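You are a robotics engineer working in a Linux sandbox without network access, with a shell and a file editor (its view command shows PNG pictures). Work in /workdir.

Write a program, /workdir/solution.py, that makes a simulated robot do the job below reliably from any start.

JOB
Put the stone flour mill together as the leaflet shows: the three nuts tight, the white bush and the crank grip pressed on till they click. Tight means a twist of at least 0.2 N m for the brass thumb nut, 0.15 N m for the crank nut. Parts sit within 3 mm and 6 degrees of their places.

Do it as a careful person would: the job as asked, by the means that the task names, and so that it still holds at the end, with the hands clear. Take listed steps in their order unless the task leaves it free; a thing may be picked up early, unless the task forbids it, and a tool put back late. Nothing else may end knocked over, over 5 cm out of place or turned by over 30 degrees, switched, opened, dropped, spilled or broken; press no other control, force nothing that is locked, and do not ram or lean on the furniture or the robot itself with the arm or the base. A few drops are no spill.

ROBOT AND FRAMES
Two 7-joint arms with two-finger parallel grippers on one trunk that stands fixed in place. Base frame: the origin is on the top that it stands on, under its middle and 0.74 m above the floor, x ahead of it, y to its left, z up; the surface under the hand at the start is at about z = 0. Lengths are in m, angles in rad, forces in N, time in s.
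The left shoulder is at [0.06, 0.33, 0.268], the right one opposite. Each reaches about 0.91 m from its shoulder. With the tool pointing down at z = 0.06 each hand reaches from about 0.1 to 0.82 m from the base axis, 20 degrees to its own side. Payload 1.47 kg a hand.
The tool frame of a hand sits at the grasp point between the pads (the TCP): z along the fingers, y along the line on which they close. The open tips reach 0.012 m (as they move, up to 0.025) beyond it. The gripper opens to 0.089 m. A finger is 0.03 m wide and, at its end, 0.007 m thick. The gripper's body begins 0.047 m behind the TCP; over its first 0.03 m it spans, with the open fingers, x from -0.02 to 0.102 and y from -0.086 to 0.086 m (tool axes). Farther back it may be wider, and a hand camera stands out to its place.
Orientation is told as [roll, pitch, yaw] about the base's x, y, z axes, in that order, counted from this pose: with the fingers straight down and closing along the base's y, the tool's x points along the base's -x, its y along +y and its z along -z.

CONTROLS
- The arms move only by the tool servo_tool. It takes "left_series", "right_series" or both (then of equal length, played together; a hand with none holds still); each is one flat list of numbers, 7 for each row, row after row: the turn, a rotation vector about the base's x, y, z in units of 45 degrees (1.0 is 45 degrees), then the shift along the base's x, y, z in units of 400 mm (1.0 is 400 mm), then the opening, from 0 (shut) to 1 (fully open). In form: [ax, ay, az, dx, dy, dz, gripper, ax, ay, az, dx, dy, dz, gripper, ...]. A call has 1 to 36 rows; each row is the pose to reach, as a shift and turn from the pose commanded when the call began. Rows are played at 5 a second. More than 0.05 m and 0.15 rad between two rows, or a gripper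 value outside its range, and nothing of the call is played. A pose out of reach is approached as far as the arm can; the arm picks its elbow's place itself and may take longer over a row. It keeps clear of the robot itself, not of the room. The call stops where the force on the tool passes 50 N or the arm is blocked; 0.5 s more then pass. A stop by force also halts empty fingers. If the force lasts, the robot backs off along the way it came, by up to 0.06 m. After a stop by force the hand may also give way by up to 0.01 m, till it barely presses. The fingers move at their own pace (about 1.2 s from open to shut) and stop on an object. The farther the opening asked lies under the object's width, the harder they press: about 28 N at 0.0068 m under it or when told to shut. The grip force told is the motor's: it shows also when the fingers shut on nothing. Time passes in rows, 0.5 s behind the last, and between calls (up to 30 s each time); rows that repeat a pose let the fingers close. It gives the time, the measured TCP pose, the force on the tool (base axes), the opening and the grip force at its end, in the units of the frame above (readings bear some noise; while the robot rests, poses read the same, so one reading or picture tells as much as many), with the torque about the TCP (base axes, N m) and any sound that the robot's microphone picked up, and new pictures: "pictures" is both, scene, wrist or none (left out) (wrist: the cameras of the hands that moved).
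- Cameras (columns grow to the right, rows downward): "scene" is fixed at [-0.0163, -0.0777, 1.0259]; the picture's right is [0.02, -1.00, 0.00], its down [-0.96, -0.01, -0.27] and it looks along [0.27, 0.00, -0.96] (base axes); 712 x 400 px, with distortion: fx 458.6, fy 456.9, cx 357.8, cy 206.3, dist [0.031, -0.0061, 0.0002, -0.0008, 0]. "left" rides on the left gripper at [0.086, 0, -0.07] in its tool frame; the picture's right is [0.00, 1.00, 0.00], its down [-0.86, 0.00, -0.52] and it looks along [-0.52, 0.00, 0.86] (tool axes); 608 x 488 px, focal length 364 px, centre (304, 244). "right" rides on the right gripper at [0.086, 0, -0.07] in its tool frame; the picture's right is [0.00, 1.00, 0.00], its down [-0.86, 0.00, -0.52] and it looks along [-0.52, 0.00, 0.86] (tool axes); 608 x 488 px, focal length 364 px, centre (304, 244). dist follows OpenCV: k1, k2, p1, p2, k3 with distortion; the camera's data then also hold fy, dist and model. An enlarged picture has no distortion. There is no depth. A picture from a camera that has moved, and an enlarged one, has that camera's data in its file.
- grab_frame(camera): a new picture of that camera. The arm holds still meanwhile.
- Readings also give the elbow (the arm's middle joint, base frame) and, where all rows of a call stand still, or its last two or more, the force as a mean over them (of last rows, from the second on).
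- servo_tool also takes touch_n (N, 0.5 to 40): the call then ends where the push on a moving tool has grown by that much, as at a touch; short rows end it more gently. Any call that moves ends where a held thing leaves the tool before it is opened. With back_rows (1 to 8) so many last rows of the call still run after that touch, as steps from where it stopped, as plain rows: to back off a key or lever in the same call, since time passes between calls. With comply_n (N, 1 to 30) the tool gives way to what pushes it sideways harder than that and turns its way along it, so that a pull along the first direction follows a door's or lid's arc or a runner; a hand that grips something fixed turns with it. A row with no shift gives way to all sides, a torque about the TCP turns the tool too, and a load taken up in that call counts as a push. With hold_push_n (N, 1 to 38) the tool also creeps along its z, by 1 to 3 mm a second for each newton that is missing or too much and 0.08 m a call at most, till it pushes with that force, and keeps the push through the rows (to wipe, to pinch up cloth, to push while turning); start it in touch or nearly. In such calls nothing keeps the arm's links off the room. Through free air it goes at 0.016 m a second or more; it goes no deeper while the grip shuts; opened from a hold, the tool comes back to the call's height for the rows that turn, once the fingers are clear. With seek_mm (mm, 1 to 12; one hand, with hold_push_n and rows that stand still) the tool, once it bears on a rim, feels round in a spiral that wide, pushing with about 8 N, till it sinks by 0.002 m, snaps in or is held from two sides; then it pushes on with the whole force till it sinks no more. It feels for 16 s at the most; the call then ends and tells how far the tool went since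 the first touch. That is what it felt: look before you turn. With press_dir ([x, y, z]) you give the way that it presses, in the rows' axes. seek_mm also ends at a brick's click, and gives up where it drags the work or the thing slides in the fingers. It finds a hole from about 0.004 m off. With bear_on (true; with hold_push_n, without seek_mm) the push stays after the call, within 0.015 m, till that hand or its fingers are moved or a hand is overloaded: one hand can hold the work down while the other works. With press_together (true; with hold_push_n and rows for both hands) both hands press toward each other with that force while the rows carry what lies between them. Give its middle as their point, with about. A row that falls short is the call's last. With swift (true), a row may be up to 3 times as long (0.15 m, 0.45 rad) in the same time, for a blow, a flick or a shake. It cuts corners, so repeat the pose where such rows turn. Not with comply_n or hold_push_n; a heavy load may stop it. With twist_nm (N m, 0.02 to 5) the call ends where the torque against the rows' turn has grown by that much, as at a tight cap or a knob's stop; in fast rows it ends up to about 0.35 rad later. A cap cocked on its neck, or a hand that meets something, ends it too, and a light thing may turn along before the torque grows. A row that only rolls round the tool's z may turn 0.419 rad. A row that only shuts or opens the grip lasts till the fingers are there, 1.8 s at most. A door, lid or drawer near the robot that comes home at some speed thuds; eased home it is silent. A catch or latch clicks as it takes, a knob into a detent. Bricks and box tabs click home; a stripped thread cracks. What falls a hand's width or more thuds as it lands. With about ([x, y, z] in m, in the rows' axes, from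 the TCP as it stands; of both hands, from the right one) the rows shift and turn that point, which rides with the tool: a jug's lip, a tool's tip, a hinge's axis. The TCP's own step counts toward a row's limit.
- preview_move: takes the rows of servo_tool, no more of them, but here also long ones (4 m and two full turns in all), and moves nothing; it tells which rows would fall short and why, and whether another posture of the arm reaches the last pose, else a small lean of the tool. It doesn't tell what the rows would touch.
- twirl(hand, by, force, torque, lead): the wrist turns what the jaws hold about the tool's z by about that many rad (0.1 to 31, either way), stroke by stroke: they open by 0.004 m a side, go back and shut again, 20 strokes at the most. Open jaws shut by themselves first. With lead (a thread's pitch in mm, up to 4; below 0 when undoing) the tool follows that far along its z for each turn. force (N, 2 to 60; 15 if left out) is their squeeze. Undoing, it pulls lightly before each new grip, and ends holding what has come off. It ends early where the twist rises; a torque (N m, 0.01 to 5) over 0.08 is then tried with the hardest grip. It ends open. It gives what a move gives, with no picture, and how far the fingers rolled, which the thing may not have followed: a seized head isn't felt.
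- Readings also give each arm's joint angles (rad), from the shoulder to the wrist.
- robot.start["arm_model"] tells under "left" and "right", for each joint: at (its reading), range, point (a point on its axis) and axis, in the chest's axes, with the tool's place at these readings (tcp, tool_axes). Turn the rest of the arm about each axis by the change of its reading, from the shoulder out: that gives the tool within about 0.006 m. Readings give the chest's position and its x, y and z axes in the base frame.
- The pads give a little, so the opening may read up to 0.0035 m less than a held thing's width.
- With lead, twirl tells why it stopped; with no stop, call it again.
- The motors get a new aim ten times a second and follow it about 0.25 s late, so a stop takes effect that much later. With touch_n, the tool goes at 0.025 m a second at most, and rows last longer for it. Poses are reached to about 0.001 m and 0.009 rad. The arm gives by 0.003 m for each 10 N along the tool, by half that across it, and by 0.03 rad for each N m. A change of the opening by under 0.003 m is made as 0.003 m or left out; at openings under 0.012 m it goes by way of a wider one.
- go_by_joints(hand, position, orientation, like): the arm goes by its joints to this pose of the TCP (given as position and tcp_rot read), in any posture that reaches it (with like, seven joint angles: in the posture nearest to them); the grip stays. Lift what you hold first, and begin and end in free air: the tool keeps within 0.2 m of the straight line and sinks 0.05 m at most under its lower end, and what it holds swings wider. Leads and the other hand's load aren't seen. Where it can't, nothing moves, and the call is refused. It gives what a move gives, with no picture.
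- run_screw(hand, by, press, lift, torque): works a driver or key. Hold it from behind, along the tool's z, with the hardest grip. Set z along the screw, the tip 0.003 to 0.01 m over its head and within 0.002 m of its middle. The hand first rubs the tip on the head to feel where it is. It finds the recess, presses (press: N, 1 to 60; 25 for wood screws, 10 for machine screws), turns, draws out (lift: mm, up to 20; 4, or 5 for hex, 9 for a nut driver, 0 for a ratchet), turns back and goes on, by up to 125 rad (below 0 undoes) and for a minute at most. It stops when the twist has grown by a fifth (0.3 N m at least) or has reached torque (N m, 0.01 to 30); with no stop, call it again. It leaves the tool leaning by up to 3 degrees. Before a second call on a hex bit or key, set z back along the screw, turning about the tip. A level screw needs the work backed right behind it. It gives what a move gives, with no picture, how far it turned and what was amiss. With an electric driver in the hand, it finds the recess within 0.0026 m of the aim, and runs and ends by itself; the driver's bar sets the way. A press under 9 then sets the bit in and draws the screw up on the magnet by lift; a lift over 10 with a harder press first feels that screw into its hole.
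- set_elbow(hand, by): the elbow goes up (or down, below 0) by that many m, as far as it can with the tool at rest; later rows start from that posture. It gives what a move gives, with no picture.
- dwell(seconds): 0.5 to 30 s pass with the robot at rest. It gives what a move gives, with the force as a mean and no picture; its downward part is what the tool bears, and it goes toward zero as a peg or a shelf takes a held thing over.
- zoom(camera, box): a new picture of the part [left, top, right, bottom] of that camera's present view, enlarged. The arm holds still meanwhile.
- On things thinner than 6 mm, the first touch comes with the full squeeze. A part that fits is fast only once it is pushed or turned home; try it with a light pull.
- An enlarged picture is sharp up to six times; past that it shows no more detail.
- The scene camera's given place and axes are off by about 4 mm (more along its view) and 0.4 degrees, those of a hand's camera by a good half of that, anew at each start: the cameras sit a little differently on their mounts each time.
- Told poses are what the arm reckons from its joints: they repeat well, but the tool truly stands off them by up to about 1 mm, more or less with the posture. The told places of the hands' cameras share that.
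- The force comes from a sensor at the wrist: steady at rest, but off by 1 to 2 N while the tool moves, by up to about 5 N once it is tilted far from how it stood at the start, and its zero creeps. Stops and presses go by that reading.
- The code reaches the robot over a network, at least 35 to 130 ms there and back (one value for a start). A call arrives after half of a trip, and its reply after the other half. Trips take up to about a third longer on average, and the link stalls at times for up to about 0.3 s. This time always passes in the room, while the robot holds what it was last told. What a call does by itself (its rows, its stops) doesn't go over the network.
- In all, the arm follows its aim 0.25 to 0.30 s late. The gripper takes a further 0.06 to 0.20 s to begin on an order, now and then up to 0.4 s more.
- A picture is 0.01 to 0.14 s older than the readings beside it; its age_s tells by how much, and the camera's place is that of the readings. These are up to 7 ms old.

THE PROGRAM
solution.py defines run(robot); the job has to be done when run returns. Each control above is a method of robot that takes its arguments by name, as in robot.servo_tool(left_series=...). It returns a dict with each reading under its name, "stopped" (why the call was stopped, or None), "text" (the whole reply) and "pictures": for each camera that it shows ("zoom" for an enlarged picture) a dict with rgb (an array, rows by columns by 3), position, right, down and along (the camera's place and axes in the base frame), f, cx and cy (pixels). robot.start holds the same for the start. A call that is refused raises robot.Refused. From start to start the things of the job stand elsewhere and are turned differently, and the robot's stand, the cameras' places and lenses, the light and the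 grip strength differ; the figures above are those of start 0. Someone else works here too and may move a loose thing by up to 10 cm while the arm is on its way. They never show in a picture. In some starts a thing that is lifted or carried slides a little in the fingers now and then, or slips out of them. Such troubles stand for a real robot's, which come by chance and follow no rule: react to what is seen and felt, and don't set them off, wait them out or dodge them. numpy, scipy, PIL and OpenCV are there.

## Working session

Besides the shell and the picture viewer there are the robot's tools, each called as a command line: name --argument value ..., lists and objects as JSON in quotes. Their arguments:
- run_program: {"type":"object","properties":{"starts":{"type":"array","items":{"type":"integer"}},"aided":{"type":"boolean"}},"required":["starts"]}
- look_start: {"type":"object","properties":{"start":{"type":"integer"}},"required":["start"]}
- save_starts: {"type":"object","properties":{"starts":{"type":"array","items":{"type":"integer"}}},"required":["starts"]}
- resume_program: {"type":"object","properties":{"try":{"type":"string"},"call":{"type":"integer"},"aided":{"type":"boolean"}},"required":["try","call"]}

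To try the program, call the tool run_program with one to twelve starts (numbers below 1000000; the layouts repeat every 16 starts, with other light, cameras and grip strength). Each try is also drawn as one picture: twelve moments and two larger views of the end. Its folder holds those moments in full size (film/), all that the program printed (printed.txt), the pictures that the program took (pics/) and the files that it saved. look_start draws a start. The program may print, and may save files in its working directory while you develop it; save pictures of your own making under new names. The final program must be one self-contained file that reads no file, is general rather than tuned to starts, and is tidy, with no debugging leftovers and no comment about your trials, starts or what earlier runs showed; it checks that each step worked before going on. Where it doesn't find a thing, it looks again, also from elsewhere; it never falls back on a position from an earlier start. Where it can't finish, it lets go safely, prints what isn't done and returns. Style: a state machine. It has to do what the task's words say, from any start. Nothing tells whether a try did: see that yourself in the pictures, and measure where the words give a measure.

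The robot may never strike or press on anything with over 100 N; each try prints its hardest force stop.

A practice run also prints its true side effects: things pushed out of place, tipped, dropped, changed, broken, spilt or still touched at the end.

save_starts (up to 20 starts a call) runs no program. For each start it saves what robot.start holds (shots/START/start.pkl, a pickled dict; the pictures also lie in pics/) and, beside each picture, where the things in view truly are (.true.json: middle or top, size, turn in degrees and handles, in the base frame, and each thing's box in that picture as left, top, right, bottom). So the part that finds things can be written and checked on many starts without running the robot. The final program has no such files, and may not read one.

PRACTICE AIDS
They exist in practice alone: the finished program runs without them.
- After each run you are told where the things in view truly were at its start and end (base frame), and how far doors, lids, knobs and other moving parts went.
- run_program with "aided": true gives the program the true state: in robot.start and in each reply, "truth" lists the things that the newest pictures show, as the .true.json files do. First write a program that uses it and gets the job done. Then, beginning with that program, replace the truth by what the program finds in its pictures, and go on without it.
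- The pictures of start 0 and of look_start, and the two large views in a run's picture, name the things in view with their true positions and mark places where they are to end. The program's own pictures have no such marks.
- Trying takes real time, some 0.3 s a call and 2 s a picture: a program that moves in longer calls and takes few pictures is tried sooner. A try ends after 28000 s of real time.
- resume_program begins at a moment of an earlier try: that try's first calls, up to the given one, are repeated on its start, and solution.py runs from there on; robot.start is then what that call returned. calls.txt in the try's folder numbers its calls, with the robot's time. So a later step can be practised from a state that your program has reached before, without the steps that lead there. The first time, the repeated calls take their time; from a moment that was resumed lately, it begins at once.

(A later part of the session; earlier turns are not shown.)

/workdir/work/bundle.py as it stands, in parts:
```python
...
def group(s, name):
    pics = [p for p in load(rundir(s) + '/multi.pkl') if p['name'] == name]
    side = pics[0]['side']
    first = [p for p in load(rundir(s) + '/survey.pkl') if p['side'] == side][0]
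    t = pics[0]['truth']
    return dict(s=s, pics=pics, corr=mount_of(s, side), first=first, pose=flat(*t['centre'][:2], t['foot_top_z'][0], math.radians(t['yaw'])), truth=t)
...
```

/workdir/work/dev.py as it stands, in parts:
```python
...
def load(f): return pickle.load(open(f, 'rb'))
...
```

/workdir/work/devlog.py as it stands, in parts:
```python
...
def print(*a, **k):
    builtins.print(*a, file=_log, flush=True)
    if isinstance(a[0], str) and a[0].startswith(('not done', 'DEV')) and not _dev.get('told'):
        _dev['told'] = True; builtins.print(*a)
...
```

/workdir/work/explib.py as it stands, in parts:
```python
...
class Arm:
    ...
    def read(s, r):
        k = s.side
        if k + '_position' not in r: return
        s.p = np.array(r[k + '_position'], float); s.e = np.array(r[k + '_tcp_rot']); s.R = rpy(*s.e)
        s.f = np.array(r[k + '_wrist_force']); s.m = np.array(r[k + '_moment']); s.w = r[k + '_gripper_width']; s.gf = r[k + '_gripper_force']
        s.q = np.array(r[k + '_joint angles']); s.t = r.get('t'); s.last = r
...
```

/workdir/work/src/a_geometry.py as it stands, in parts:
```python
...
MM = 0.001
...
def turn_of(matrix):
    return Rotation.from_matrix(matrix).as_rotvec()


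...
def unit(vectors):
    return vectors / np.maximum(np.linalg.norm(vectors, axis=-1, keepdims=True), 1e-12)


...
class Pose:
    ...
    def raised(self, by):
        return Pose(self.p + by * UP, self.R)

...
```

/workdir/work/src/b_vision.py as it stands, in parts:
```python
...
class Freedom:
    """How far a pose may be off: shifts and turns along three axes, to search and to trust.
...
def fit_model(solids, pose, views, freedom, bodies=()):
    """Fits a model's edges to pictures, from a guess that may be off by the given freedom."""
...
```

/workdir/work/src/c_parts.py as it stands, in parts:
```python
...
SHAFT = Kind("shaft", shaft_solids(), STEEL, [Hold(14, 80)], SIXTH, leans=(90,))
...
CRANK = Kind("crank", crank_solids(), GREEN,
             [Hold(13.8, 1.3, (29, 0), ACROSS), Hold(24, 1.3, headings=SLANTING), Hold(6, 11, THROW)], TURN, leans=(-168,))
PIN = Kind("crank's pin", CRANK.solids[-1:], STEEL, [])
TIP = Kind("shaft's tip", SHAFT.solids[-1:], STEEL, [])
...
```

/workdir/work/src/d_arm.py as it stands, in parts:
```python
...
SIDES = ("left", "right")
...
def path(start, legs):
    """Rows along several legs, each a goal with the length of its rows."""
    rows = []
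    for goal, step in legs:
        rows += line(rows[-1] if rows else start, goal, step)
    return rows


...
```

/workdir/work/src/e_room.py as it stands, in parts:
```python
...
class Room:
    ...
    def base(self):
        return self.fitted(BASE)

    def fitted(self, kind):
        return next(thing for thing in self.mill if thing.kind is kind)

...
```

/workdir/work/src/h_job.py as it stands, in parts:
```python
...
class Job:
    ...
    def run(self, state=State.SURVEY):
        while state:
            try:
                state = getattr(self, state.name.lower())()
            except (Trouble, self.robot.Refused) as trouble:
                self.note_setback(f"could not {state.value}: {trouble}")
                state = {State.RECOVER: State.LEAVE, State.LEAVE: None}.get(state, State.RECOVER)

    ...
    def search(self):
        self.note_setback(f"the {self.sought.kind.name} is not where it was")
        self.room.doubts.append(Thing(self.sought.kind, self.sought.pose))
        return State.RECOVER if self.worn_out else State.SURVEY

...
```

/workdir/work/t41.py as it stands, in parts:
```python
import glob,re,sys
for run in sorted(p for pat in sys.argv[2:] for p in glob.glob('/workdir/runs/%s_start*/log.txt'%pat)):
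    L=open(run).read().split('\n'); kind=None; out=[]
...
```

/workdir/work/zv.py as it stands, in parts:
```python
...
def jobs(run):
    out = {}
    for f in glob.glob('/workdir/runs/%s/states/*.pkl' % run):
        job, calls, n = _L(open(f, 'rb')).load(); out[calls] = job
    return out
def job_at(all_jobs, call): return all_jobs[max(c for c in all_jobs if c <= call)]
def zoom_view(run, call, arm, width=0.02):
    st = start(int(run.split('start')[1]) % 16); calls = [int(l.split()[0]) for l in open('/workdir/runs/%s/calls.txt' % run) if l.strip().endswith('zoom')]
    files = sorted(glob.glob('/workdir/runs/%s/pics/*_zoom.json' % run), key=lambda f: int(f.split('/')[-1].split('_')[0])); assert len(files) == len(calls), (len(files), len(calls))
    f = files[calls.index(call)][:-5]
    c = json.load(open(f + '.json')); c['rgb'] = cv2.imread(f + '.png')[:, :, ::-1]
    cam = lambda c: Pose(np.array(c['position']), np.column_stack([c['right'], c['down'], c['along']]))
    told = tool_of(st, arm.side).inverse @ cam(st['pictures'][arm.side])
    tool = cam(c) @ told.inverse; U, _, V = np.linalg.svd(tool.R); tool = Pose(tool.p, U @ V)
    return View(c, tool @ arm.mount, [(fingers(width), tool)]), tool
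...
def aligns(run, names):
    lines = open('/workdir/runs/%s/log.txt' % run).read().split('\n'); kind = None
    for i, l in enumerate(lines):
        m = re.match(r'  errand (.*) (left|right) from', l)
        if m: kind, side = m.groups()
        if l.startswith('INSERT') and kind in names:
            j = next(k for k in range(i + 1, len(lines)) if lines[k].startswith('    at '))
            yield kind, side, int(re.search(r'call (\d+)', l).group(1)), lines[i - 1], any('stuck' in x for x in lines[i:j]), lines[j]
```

View /workdir/work/m.png

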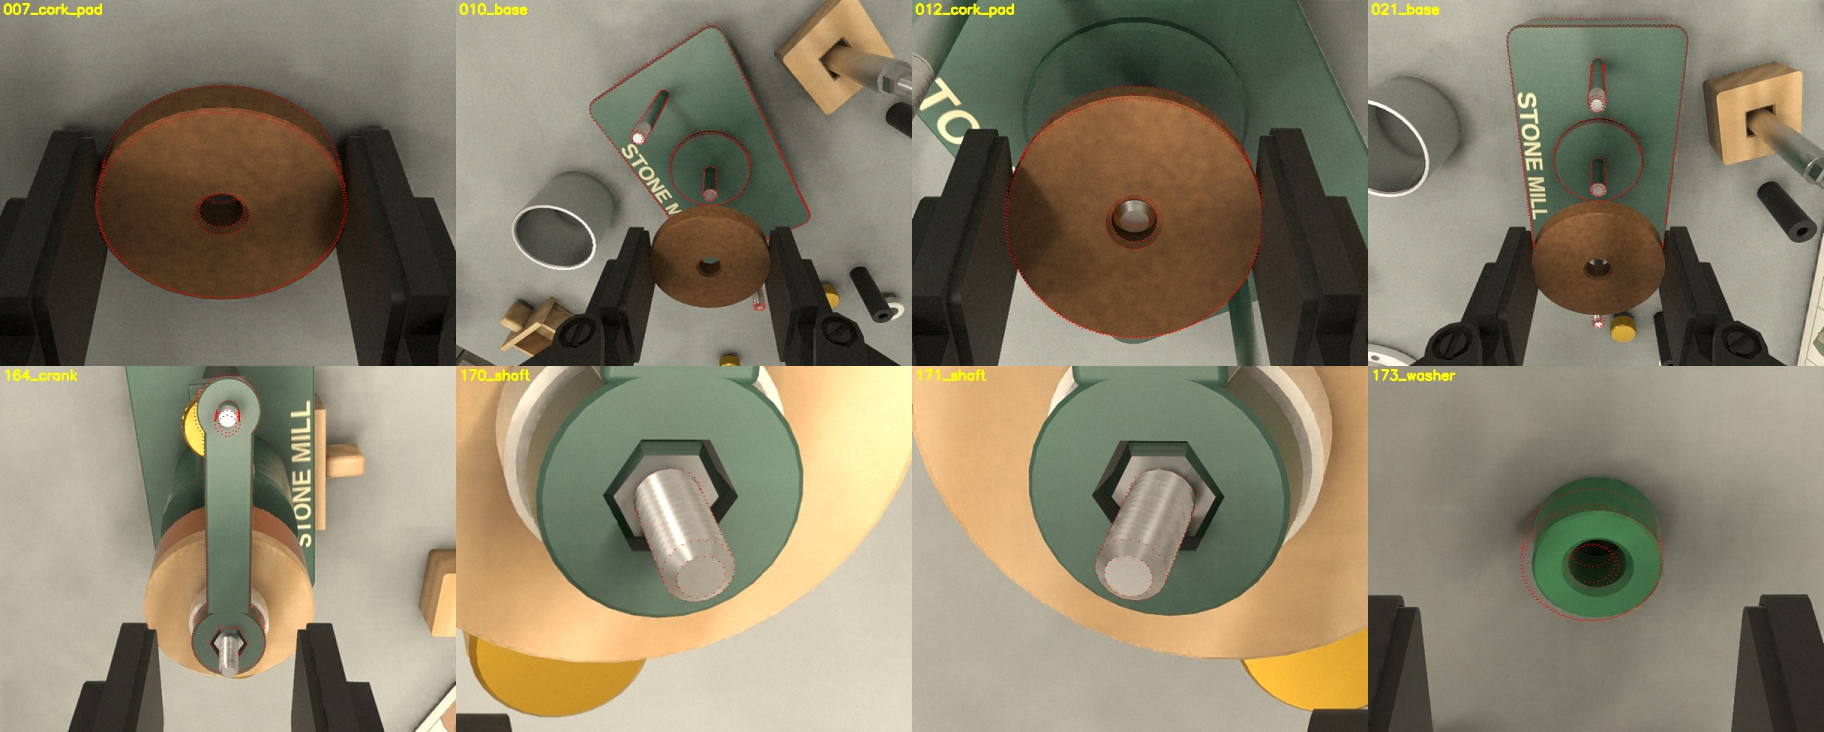

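```bash
cd /workdir/work; cat > t49.py <<'EOF'
"""per insertion: tool-frame offsets at each stop"""
from zv import *
import sys
name = sys.argv[1]
for run in sorted(os.path.basename(p) for pat in sys.argv[2:] for p in glob.glob('/workdir/runs/%s_start*' % pat) if os.path.isdir(p)):
    J = None; L = open('/workdir/runs/%s/log.txt' % run).read().split('\n'); kind = None
    for i, l in enumerate(L):
        m = re.match(r'  errand (.*) (left|right) from', l)
        if m: kind, side = m.groups()
        if l.startswith('INSERT') and kind == name:
            call = int(re.search(r'call (\d+)', l).group(1)); J = J or jobs(run); job = job_at(J, call); arm = job.arms[SIDES.index(side)]
            tool = zoom_view(run, call, arm)[1]; out = [re.sub(r'\s+', ' ', L[i - 1][4:])] if 'twice' in L[i - 1] else []
            for x in L[i + 1:i + 14]:
                if x[:1].isupper(): break
                if x.startswith('    --'):
                    d = np.array(x.split('[')[1].split(']')[0].split(), float); F = np.array(x.split('[')[2].split(']')[0].split(), float)
                    out.append('(%.1f %.1f z%.1f%s)' % (*(tool.R.T @ (d * (1, 1, 0)))[:2], d[2], ' S' * ('SEEK' in x)))
                elif 'stuck' in x or 'could not' in x: out.append('STUCK')
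            out_ = unit((tool.p - arm.shoulder) * (1, 1, 0)) @ tool.R
            print(run[9:], side[0], 'out(%.1f %.1f)' % tuple(out_[:2]), *out)
EOF
for k in washer "crank nut" "crank grip" "cork pad"; do echo "== $k"; python3 t49.py "$k" 038; done 2>&1 | cut -c1-170
```

```text
== washer
100 l out(1.0 0.3) twice [ 0.34 -0.61 -0.84] z 82.6 (0.5 -0.0 z4.0)
101 r out(1.0 0.2) twice [ 1.22 0.24 -2.1 ] z 81.3 (0.8 0.1 z4.2)
102 r out(0.6 0.8) twice [-0.5 -1.51 -0.98] z 82.4 (1.6 0.9 z4.1)
103 r out(0.7 0.8) twice [0.11 0.99 0.7 ] z 84.1 (0.5 0.6 z3.6)
44 r out(0.7 0.7) twice [-0.37 2.56 -1.11] z 82.3 (1.3 0.4 z4.5)
45 l out(0.7 -0.7) twice [-0.65 0.81 -0.67] z 82.7 (0.5 -0.7 z4.0)
46 l out(0.9 0.4) twice [ 0.8 -0.81 -1.14] z 82.3 (0.8 0.5 z4.1)
47 l out(-0.6 0.8) twice [0.59 1.51 0.04] z 83.4 (-0.3 0.4 z4.2)
96 l out(0.4 0.9) twice [ 1.76 0.56 -0.55] z 82.9 (-0.2 0.8 z4.0)
97 l out(0.2 1.0) twice [ 0.92 0.93 -0.55] z 82.8 (0.0 1.0 z4.2)
98 r out(1.0 -0.3) twice [-1.6 -0.88 -0.93] z 82.5 (0.9 -0.5 z4.3)
99 r out(0.4 0.9) twice [-0.33 0.73 -0.91] z 82.5 (0.8 0.6 z15.9) (-0.5 0.5 z16.0) STUCK
== crank nut
100 l out(0.8 -0.6) twice [ 0.84 0.52 -0.43] z 82.1 (0.9 -0.2 z4.1)
101 l out(0.8 0.6) twice [-0.49 0.11 0.7 ] z 82.0 (0.9 0.0 z3.8)
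102 r out(0.9 0.4) twice [-0.15 0.15 0.33] z 82.8 (0.9 -0.2 z4.0)
103 l out(0.3 -1.0) twice [-0.44 1.35 -4.75] z 79.4 (0.0 -0.7 z4.4)
44 r out(0.7 0.7) twice [-0.51 -0.28 -0.35] z 81.9 (1.0 0.4 z4.1)
45 l out(0.5 0.9) twice [-0.12 -0.01 -0.42] z 82.3 (0.8 0.7 z4.2)
46 l out(0.8 0.6) twice [ 0.37 -0.11 0.38] z 82.6 (0.8 0.1 z4.2)
47 l out(0.7 -0.7) twice [ 0.23 -0.3 -0.12] z 83.3 (1.2 0.4 z4.3)
96 l out(-0.5 -0.9) twice [ 2.31 1.21 -1.86] z 81.0 (-0.2 -1.0 z7.2) (-0.4 0.4 z7.2) (-2.1 -1.2 z-0.1 S) (-2.9 -0.7 z-1.0) STUCK
96 l out(0.5 -0.9) twice [-3.1 -1.24 2.73] z 83.7 (0.6 -0.5 z4.1)
97 l out(0.8 0.6) twice [ 0.67 -0.3 0.68] z 83.5 (0.5 0.7 z4.2)
98 l out(0.7 0.7) twice [-0.75 0.62 -1.12] z 81.4 (1.2 -0.2 z4.2)
== crank grip
100 l out(0.8 0.5) twice [-0.33 0.42 -1.79] z 174.0 (0.5 -0.0 z12.1) (0.0 0.5 z5.8) (-0.4 -0.5 z5.7) STUCK
100 l out(0.9 0.5) twice [ 0.89 0.3 -0.91] z 174.9 (0.1 -0.3 z-0.1)
101 l out(0.7 -0.7) twice [-1.1 0.04 -1.2 ] z 174.6 (0.2 0.5 z0.1)
102 r out(0.9 0.4) twice [ 0.41 0.07 -0.98] z 174.8 (0.4 -0.2 z-0.2)
103 r out(0.8 0.6) twice [-0.2 -0.21 0.37] z 176.2 (0.1 -0.3 z0.5)
44 r out(1.0 0.2) twice [-0.12 -0.07 -0.75] z 175.1 (0.1 -0.4 z-0.0)
45 l out(0.6 0.8) twice [-0.85 -0.13 -0.65] z 175.2 (0.0 0.1 z0.1)
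46 l out(0.8 -0.5) twice [-0.25 0.39 -1.59] z 174.2 (0.8 -0.6 z11.8) (0.0 0.2 z11.8) STUCK
46 l out(0.8 -0.5) twice [-0.12 1.57 -2.4 ] z 173.4 (0.6 -0.5 z12.6) (-0.2 0.4 z12.7) STUCK
46 l out(0.9 -0.5) twice [-0.27 1.25 -2.37] z 173.4 (-0.1 -0.4 z11.1) (-0.1 -0.0 z0.4)
96 l out(1.0 0.2) twice [-0.04 0.42 -0.39] z 175.4 (-0.0 -0.3 z0.3)
97 l out(0.3 0.9) twice [ 0.11 -0.18 -1.07] z 174.7 (0.5 0.4 z11.0) (-0.5 -0.5 z0.6)
98 l out(1.0 0.3) twice [-0.53 0.22 -0.86] z 174.9 (0.2 -0.0 z13.3) (0.6 0.1 z12.8) STUCK
98 l out(1.0 0.3) twice [-0.66 0.51 -1.33] z 174.5 (0.6 0.2 z12.3) (-1.0 -0.7 z-0.2)
== cork pad
100 r out(0.8 0.6) (0.7 0.6 z30.9) (0.2 -0.3 z3.1) STUCK
100 r out(1.0 -0.1) (0.7 -0.1 z2.5) (0.7 -0.1 z3.4)
101 l out(-0.0 -1.0) (-0.5 -0.0 z4.0)
102 r out(0.7 -0.7) (0.4 0.0 z31.1) (1.2 0.3 z3.0)
103 r out(1.0 0.2) (1.3 0.1 z26.8) (-0.2 0.0 z27.7) (-0.5 -0.0 z-0.4 S) (-0.1 -0.0 z27.4) STUCK
103 r out(0.8 0.7) (1.3 0.4 z26.8) (-0.0 0.0 z27.6) (-0.4 -0.1 z-0.3 S) (-0.1 -0.1 z27.4) STUCK
103 r out(1.0 -0.1) (1.1 0.3 z28.7) (-0.4 0.1 z27.4) (-0.1 0.0 z27.4) (-0.4 0.2 z-0.1 S) (-0.1 0.1 z27.4) STUCK
103 r out(1.0 -0.1) (-0.0 -0.0 z30.8) (0.2 0.0 z30.8) (-1.6 -0.4 z-5.8 S) (0.1 -0.1 z24.7) STUCK
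103 r out(0.8 0.7) (0.0 0.5 z31.2) (-0.2 0.0 z31.8) (-1.4 -0.5 z-7.3 S) (0.2 0.3 z3.5)
44 r out(1.0 -0.1) (0.9 -1.0 z3.6)
45 r out(0.2 1.0) (0.2 0.4 z3.6)
46 r out(0.7 0.7) (0.7 0.1 z3.0) (0.7 0.1 z3.9)
47 l out(0.9 0.3) (0.0 0.4 z2.6) (0.0 0.4 z3.5)
96 r out(0.1 1.0) (0.1 -0.2 z31.6) (0.1 0.2 z32.5) (-0.1 -0.8 z-29.0 S)
97 r out(1.0 -0.0) (0.4 -0.4 z3.9)
98 r out(0.9 -0.5) (0.3 -0.4 z3.1) (0.4 -0.5 z4.0)
99 r out(0.8 0.7) (0.5 0.2 z3.2) (0.5 0.2 z4.1)
```

```bash
cd /workdir/work; cat > t50.py <<'EOF'
from zv import *
import sys
rows = []
for run in sorted(os.path.basename(p) for p in glob.glob('/workdir/runs/038_start*') if os.path.isdir(p)):
    J = jobs(run); zooms = [int(l.split()[0]) for l in open('/workdir/runs/%s/calls.txt' % run) if l.strip().endswith('zoom')]
    files = sorted(glob.glob('/workdir/runs/%s/pics/*_zoom.json' % run), key=lambda f: int(f.split('/')[-1].split('_')[0]))
    for kind, side, call, line_, stuck, at in aligns(run, ('washer', 'crank nut', 'crank grip')):
        job = job_at(J, call); arm = job.arms[SIDES.index(side)]; room = job.room; k = zooms.index(call)
        peg, mate, z = (PIN, CRANK, 0.1758) if kind == 'crank grip' else (TIP, SHAFT, 0.0834)
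        guess = room.fitted(mate).pose; guess = guess.raised(z - guess.p[2]); fits = []; tools = []
        for c in zooms[k - 1:k + 1]:
            view, tool = zoom_view(run, c, arm, 0.024); tools.append(tool)
            fits.append(fit_model(peg.solids, guess, [view], Freedom((5 * MM, 5 * MM, 0), (5 * MM, 5 * MM, 0, 0, 0, 0)), [(t.kind.solids, t.pose) for t in room.mill if t.kind is not mate]))
        d = (fits[1].pose.p - fits[0].pose.p) @ tools[0].R / MM; base = (tools[1].p - tools[0].p) @ tools[0].R / MM
        ages = [json.load(open(f))['age_s'] for f in files[k - 1:k + 1]]
        print(run[9:], '%-10s' % kind, 'diff x %5.2f y %5.2f' % (d[0] * np.sign(base[1]), d[1] * np.sign(base[1])), 'base', base.round(1), 'turn', np.degrees(turn_of(tools[1].R @ tools[0].R.T) @ tools[0].R).round(2), 'shares %.2f %.2f' % (fits[0].share, fits[1].share), ages, line_.split('z')[-1], 'STUCK' * stuck)
EOF
python3 t50.py | cut -c1-160
```

```text
100 washer     diff x  0.40 y  0.08 base [-0.1 70.5  0.8] turn [ 0.02 -0.04  0.07] shares 0.94 0.96 [0.025, 0.044]  82.6 
100 crank nut  diff x  0.32 y  0.23 base [ -0.6 -69.6   0.4] turn [ 0.23  0.14 -0.08] shares 0.91 0.92 [0.039, 0.033]  82.1 
100 crank grip diff x  0.13 y  0.45 base [ 0.2 69.6 -0.8] turn [-0.41 -0.15  0.46] shares 0.96 0.99 [0.033, 0.019]  174.0 STUCK
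100 crank grip diff x -0.22 y  0.92 base [ 0.6 70.2 -0.9] turn [-0.03  0.    0.05] shares 0.98 0.96 [0.018, 0.037]  174.9 
101 washer     diff x -0.05 y  0.91 base [-0.2 71.1  0.5] turn [0.03 0.01 0.04] shares 0.98 0.96 [0.082, 0.079]  81.3 
101 crank nut  diff x -1.93 y  0.05 base [-0.1 70.  -0.1] turn [-0.27 -0.3  -0.02] shares 0.98 0.67 [0.085, 0.086]  82.0 
101 crank grip diff x  0.06 y  0.75 base [ -0.2 -71.6   0.1] turn [-0.32  0.33  0.07] shares 0.97 0.96 [0.084, 0.081]  174.6 
102 washer     diff x -0.12 y  0.76 base [ 0.  70.8 -0.4] turn [0.02 0.01 0.02] shares 0.86 0.93 [0.03, 0.031]  82.4 
102 crank nut  diff x -0.21 y  0.71 base [ 0.5 71.   0.1] turn [ 0.05 -0.02  0.01] shares 0.90 0.89 [0.049, 0.027]  82.8 
102 crank grip diff x  0.10 y  0.53 base [ 0.5 71.3 -0.3] turn [-0.04  0.02  0.39] shares 0.96 0.97 [0.031, 0.042]  174.8 
103 washer     diff x -0.07 y -0.28 base [ 0.2 69.6 -0.2] turn [-0.5   0.01  0.09] shares 0.93 0.93 [0.043, 0.032]  84.1 
103 crank nut  diff x  3.41 y  2.55 base [ -0.7 -69.7   0.7] turn [-0.02 -0.04  0.01] shares 0.61 0.95 [0.039, 0.042]  79.4 
103 crank grip diff x -0.32 y  0.04 base [-0.6 70.3  0.1] turn [-0.01 -0.01  0.01] shares 0.88 0.85 [0.046, 0.022]  176.2 
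44 washer     diff x  0.39 y  0.79 base [-0.3 70.2 -0.1] turn [0.02 0.02 0.02] shares 0.98 0.97 [0.044, 0.049]  82.3 
44 crank nut  diff x -0.05 y  0.90 base [-1.  70.  -0.1] turn [ 0.04  0.02 -0.01] shares 0.92 0.95 [0.049, 0.028]  81.9 
44 crank grip diff x  0.22 y  0.32 base [ 0.6 69.4  0. ] turn [-0.01 -0.04 -0.04] shares 0.99 0.99 [0.043, 0.025]  175.1 
45 washer     diff x  0.42 y  0.08 base [ -0.9 -70.   -0.5] turn [-0.03  0.05 -0.11] shares 0.98 0.94 [0.02, 0.041]  82.7 
45 crank nut  diff x  0.33 y  0.26 base [-0.  70.1  0.6] turn [0.04 0.01 0.03] shares 0.92 0.96 [0.027, 0.041]  82.3 
45 crank grip diff x  0.30 y  0.18 base [ 0.2 70.5  0. ] turn [-0.01  0.01  0.08] shares 0.98 0.99 [0.041, 0.028]  175.2 
46 washer     diff x  0.19 y  0.59 base [ 0.3 70.  -0.1] turn [ 0.01 -0.01  0.03] shares 0.95 0.95 [0.113, 0.117]  82.3 
46 crank nut  diff x  0.48 y  0.34 base [ 0.2 70.1 -0.1] turn [ 0.04 -0.01  0.06] shares 0.91 0.93 [0.138, 0.131]  82.6 
46 crank grip diff x -0.46 y  0.27 base [  0.4 -69.6   0.4] turn [-0.02  0.05 -0.05] shares 0.87 0.95 [0.138, 0.141]  174.2 STUCK
46 crank grip diff x -0.19 y  1.16 base [ -0.3 -70.9  -0. ] turn [-0.05  0.03 -0.03] shares 0.90 0.92 [0.112, 0.112]  173.4 STUCK
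46 crank grip diff x -0.27 y  0.83 base [  1.1 -70.3   0.1] turn [-0.02  0.02 -0.01] shares 0.87 0.93 [0.138, 0.116]  173.4 
47 washer     diff x  0.34 y  0.16 base [-0.5 71.   0.5] turn [ 0.03  0.02 -0.03] shares 0.93 0.96 [0.04, 0.056]  83.4 
47 crank nut  diff x -0.00 y -0.18 base [  0.4 -69.9  -0.4] turn [ 0.27  0.23 -0.05] shares 0.87 0.91 [0.047, 0.025]  83.3 
96 washer     diff x -0.14 y  0.67 base [-0.  70.4 -0.4] turn [-0.02  0.03  0.02] shares 0.95 0.98 [0.098, 0.067]  82.9 
96 crank nut  diff x  4.86 y  1.69 base [  0.7 -70.2   0.6] turn [0.04 0.   0.04] shares 0.56 0.59 [0.086, 0.066]  81.0 STUCK
96 crank nut  diff x  0.22 y  0.34 base [ -0.  -70.8   0. ] turn [ 0.06  0.   -0.03] shares 0.87 0.92 [0.078, 0.094]  83.7 
96 crank grip diff x -0.08 y  0.54 base [ 0.4 71.   0.2] turn [ 0.03 -0.04  0.04] shares 0.99 0.95 [0.097, 0.083]  175.4 
97 washer     diff x  0.07 y  0.10 base [-0.2 70.3  0.4] turn [0.07 0.01 0.1 ] shares 0.85 0.92 [0.03, 0.047]  82.8 
97 crank nut  diff x -0.19 y  0.11 base [-0.1 70.2 -0.8] turn [0.05 0.02 0.03] shares 0.82 0.87 [0.054, 0.027]  83.5 
97 crank grip diff x  0.16 y  0.53 base [-0.  70.9 -0.2] turn [-0.25  0.26  0.12] shares 0.96 0.86 [0.047, 0.031]  174.7 
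98 washer     diff x  0.18 y  0.53 base [ -0.6 -70.7  -0.9] turn [ 0.01 -0.   -0.06] shares 0.97 0.95 [0.109, 0.105]  82.5 
98 crank nut  diff x -0.16 y  1.04 base [-0.1 70.5 -0.5] turn [0.02 0.06 0.04] shares 0.97 0.95 [0.1, 0.116]  81.4 
98 crank grip diff x  0.17 y  0.66 base [-0.3 69.9 -0.2] turn [ 0.05 -0.    0.01] shares 0.99 1.00 [0.096, 0.091]  174.9 STUCK
98 crank grip diff x -0.31 y  0.94 base [ 0.2 71.   0.4] turn [ 0.08 -0.05  0.03] shares 0.99 0.97 [0.103, 0.099]  174.5 Traceback (most recent call last):
  File "/workdir/work/zv.py", line 30, in aligns
    j = next(k for k in range(i + 1, len(lines)) if lines[k].startswith('    at '))
StopIteration

The above exception was the direct cause of the following exception:

Traceback (most recent call last):
  File "/workdir/work/t50.py", line 7, in <module>
    for kind, side, call, line_, stuck, at in aligns(run, ('washer', 'crank nut', 'crank grip')):
                                              ~~~~~~^^^^^^^^^^^^^^^^^^^^^^^^^^^^^^^^^^^^^^^^^^^^
RuntimeError: generator raised StopIteration
```

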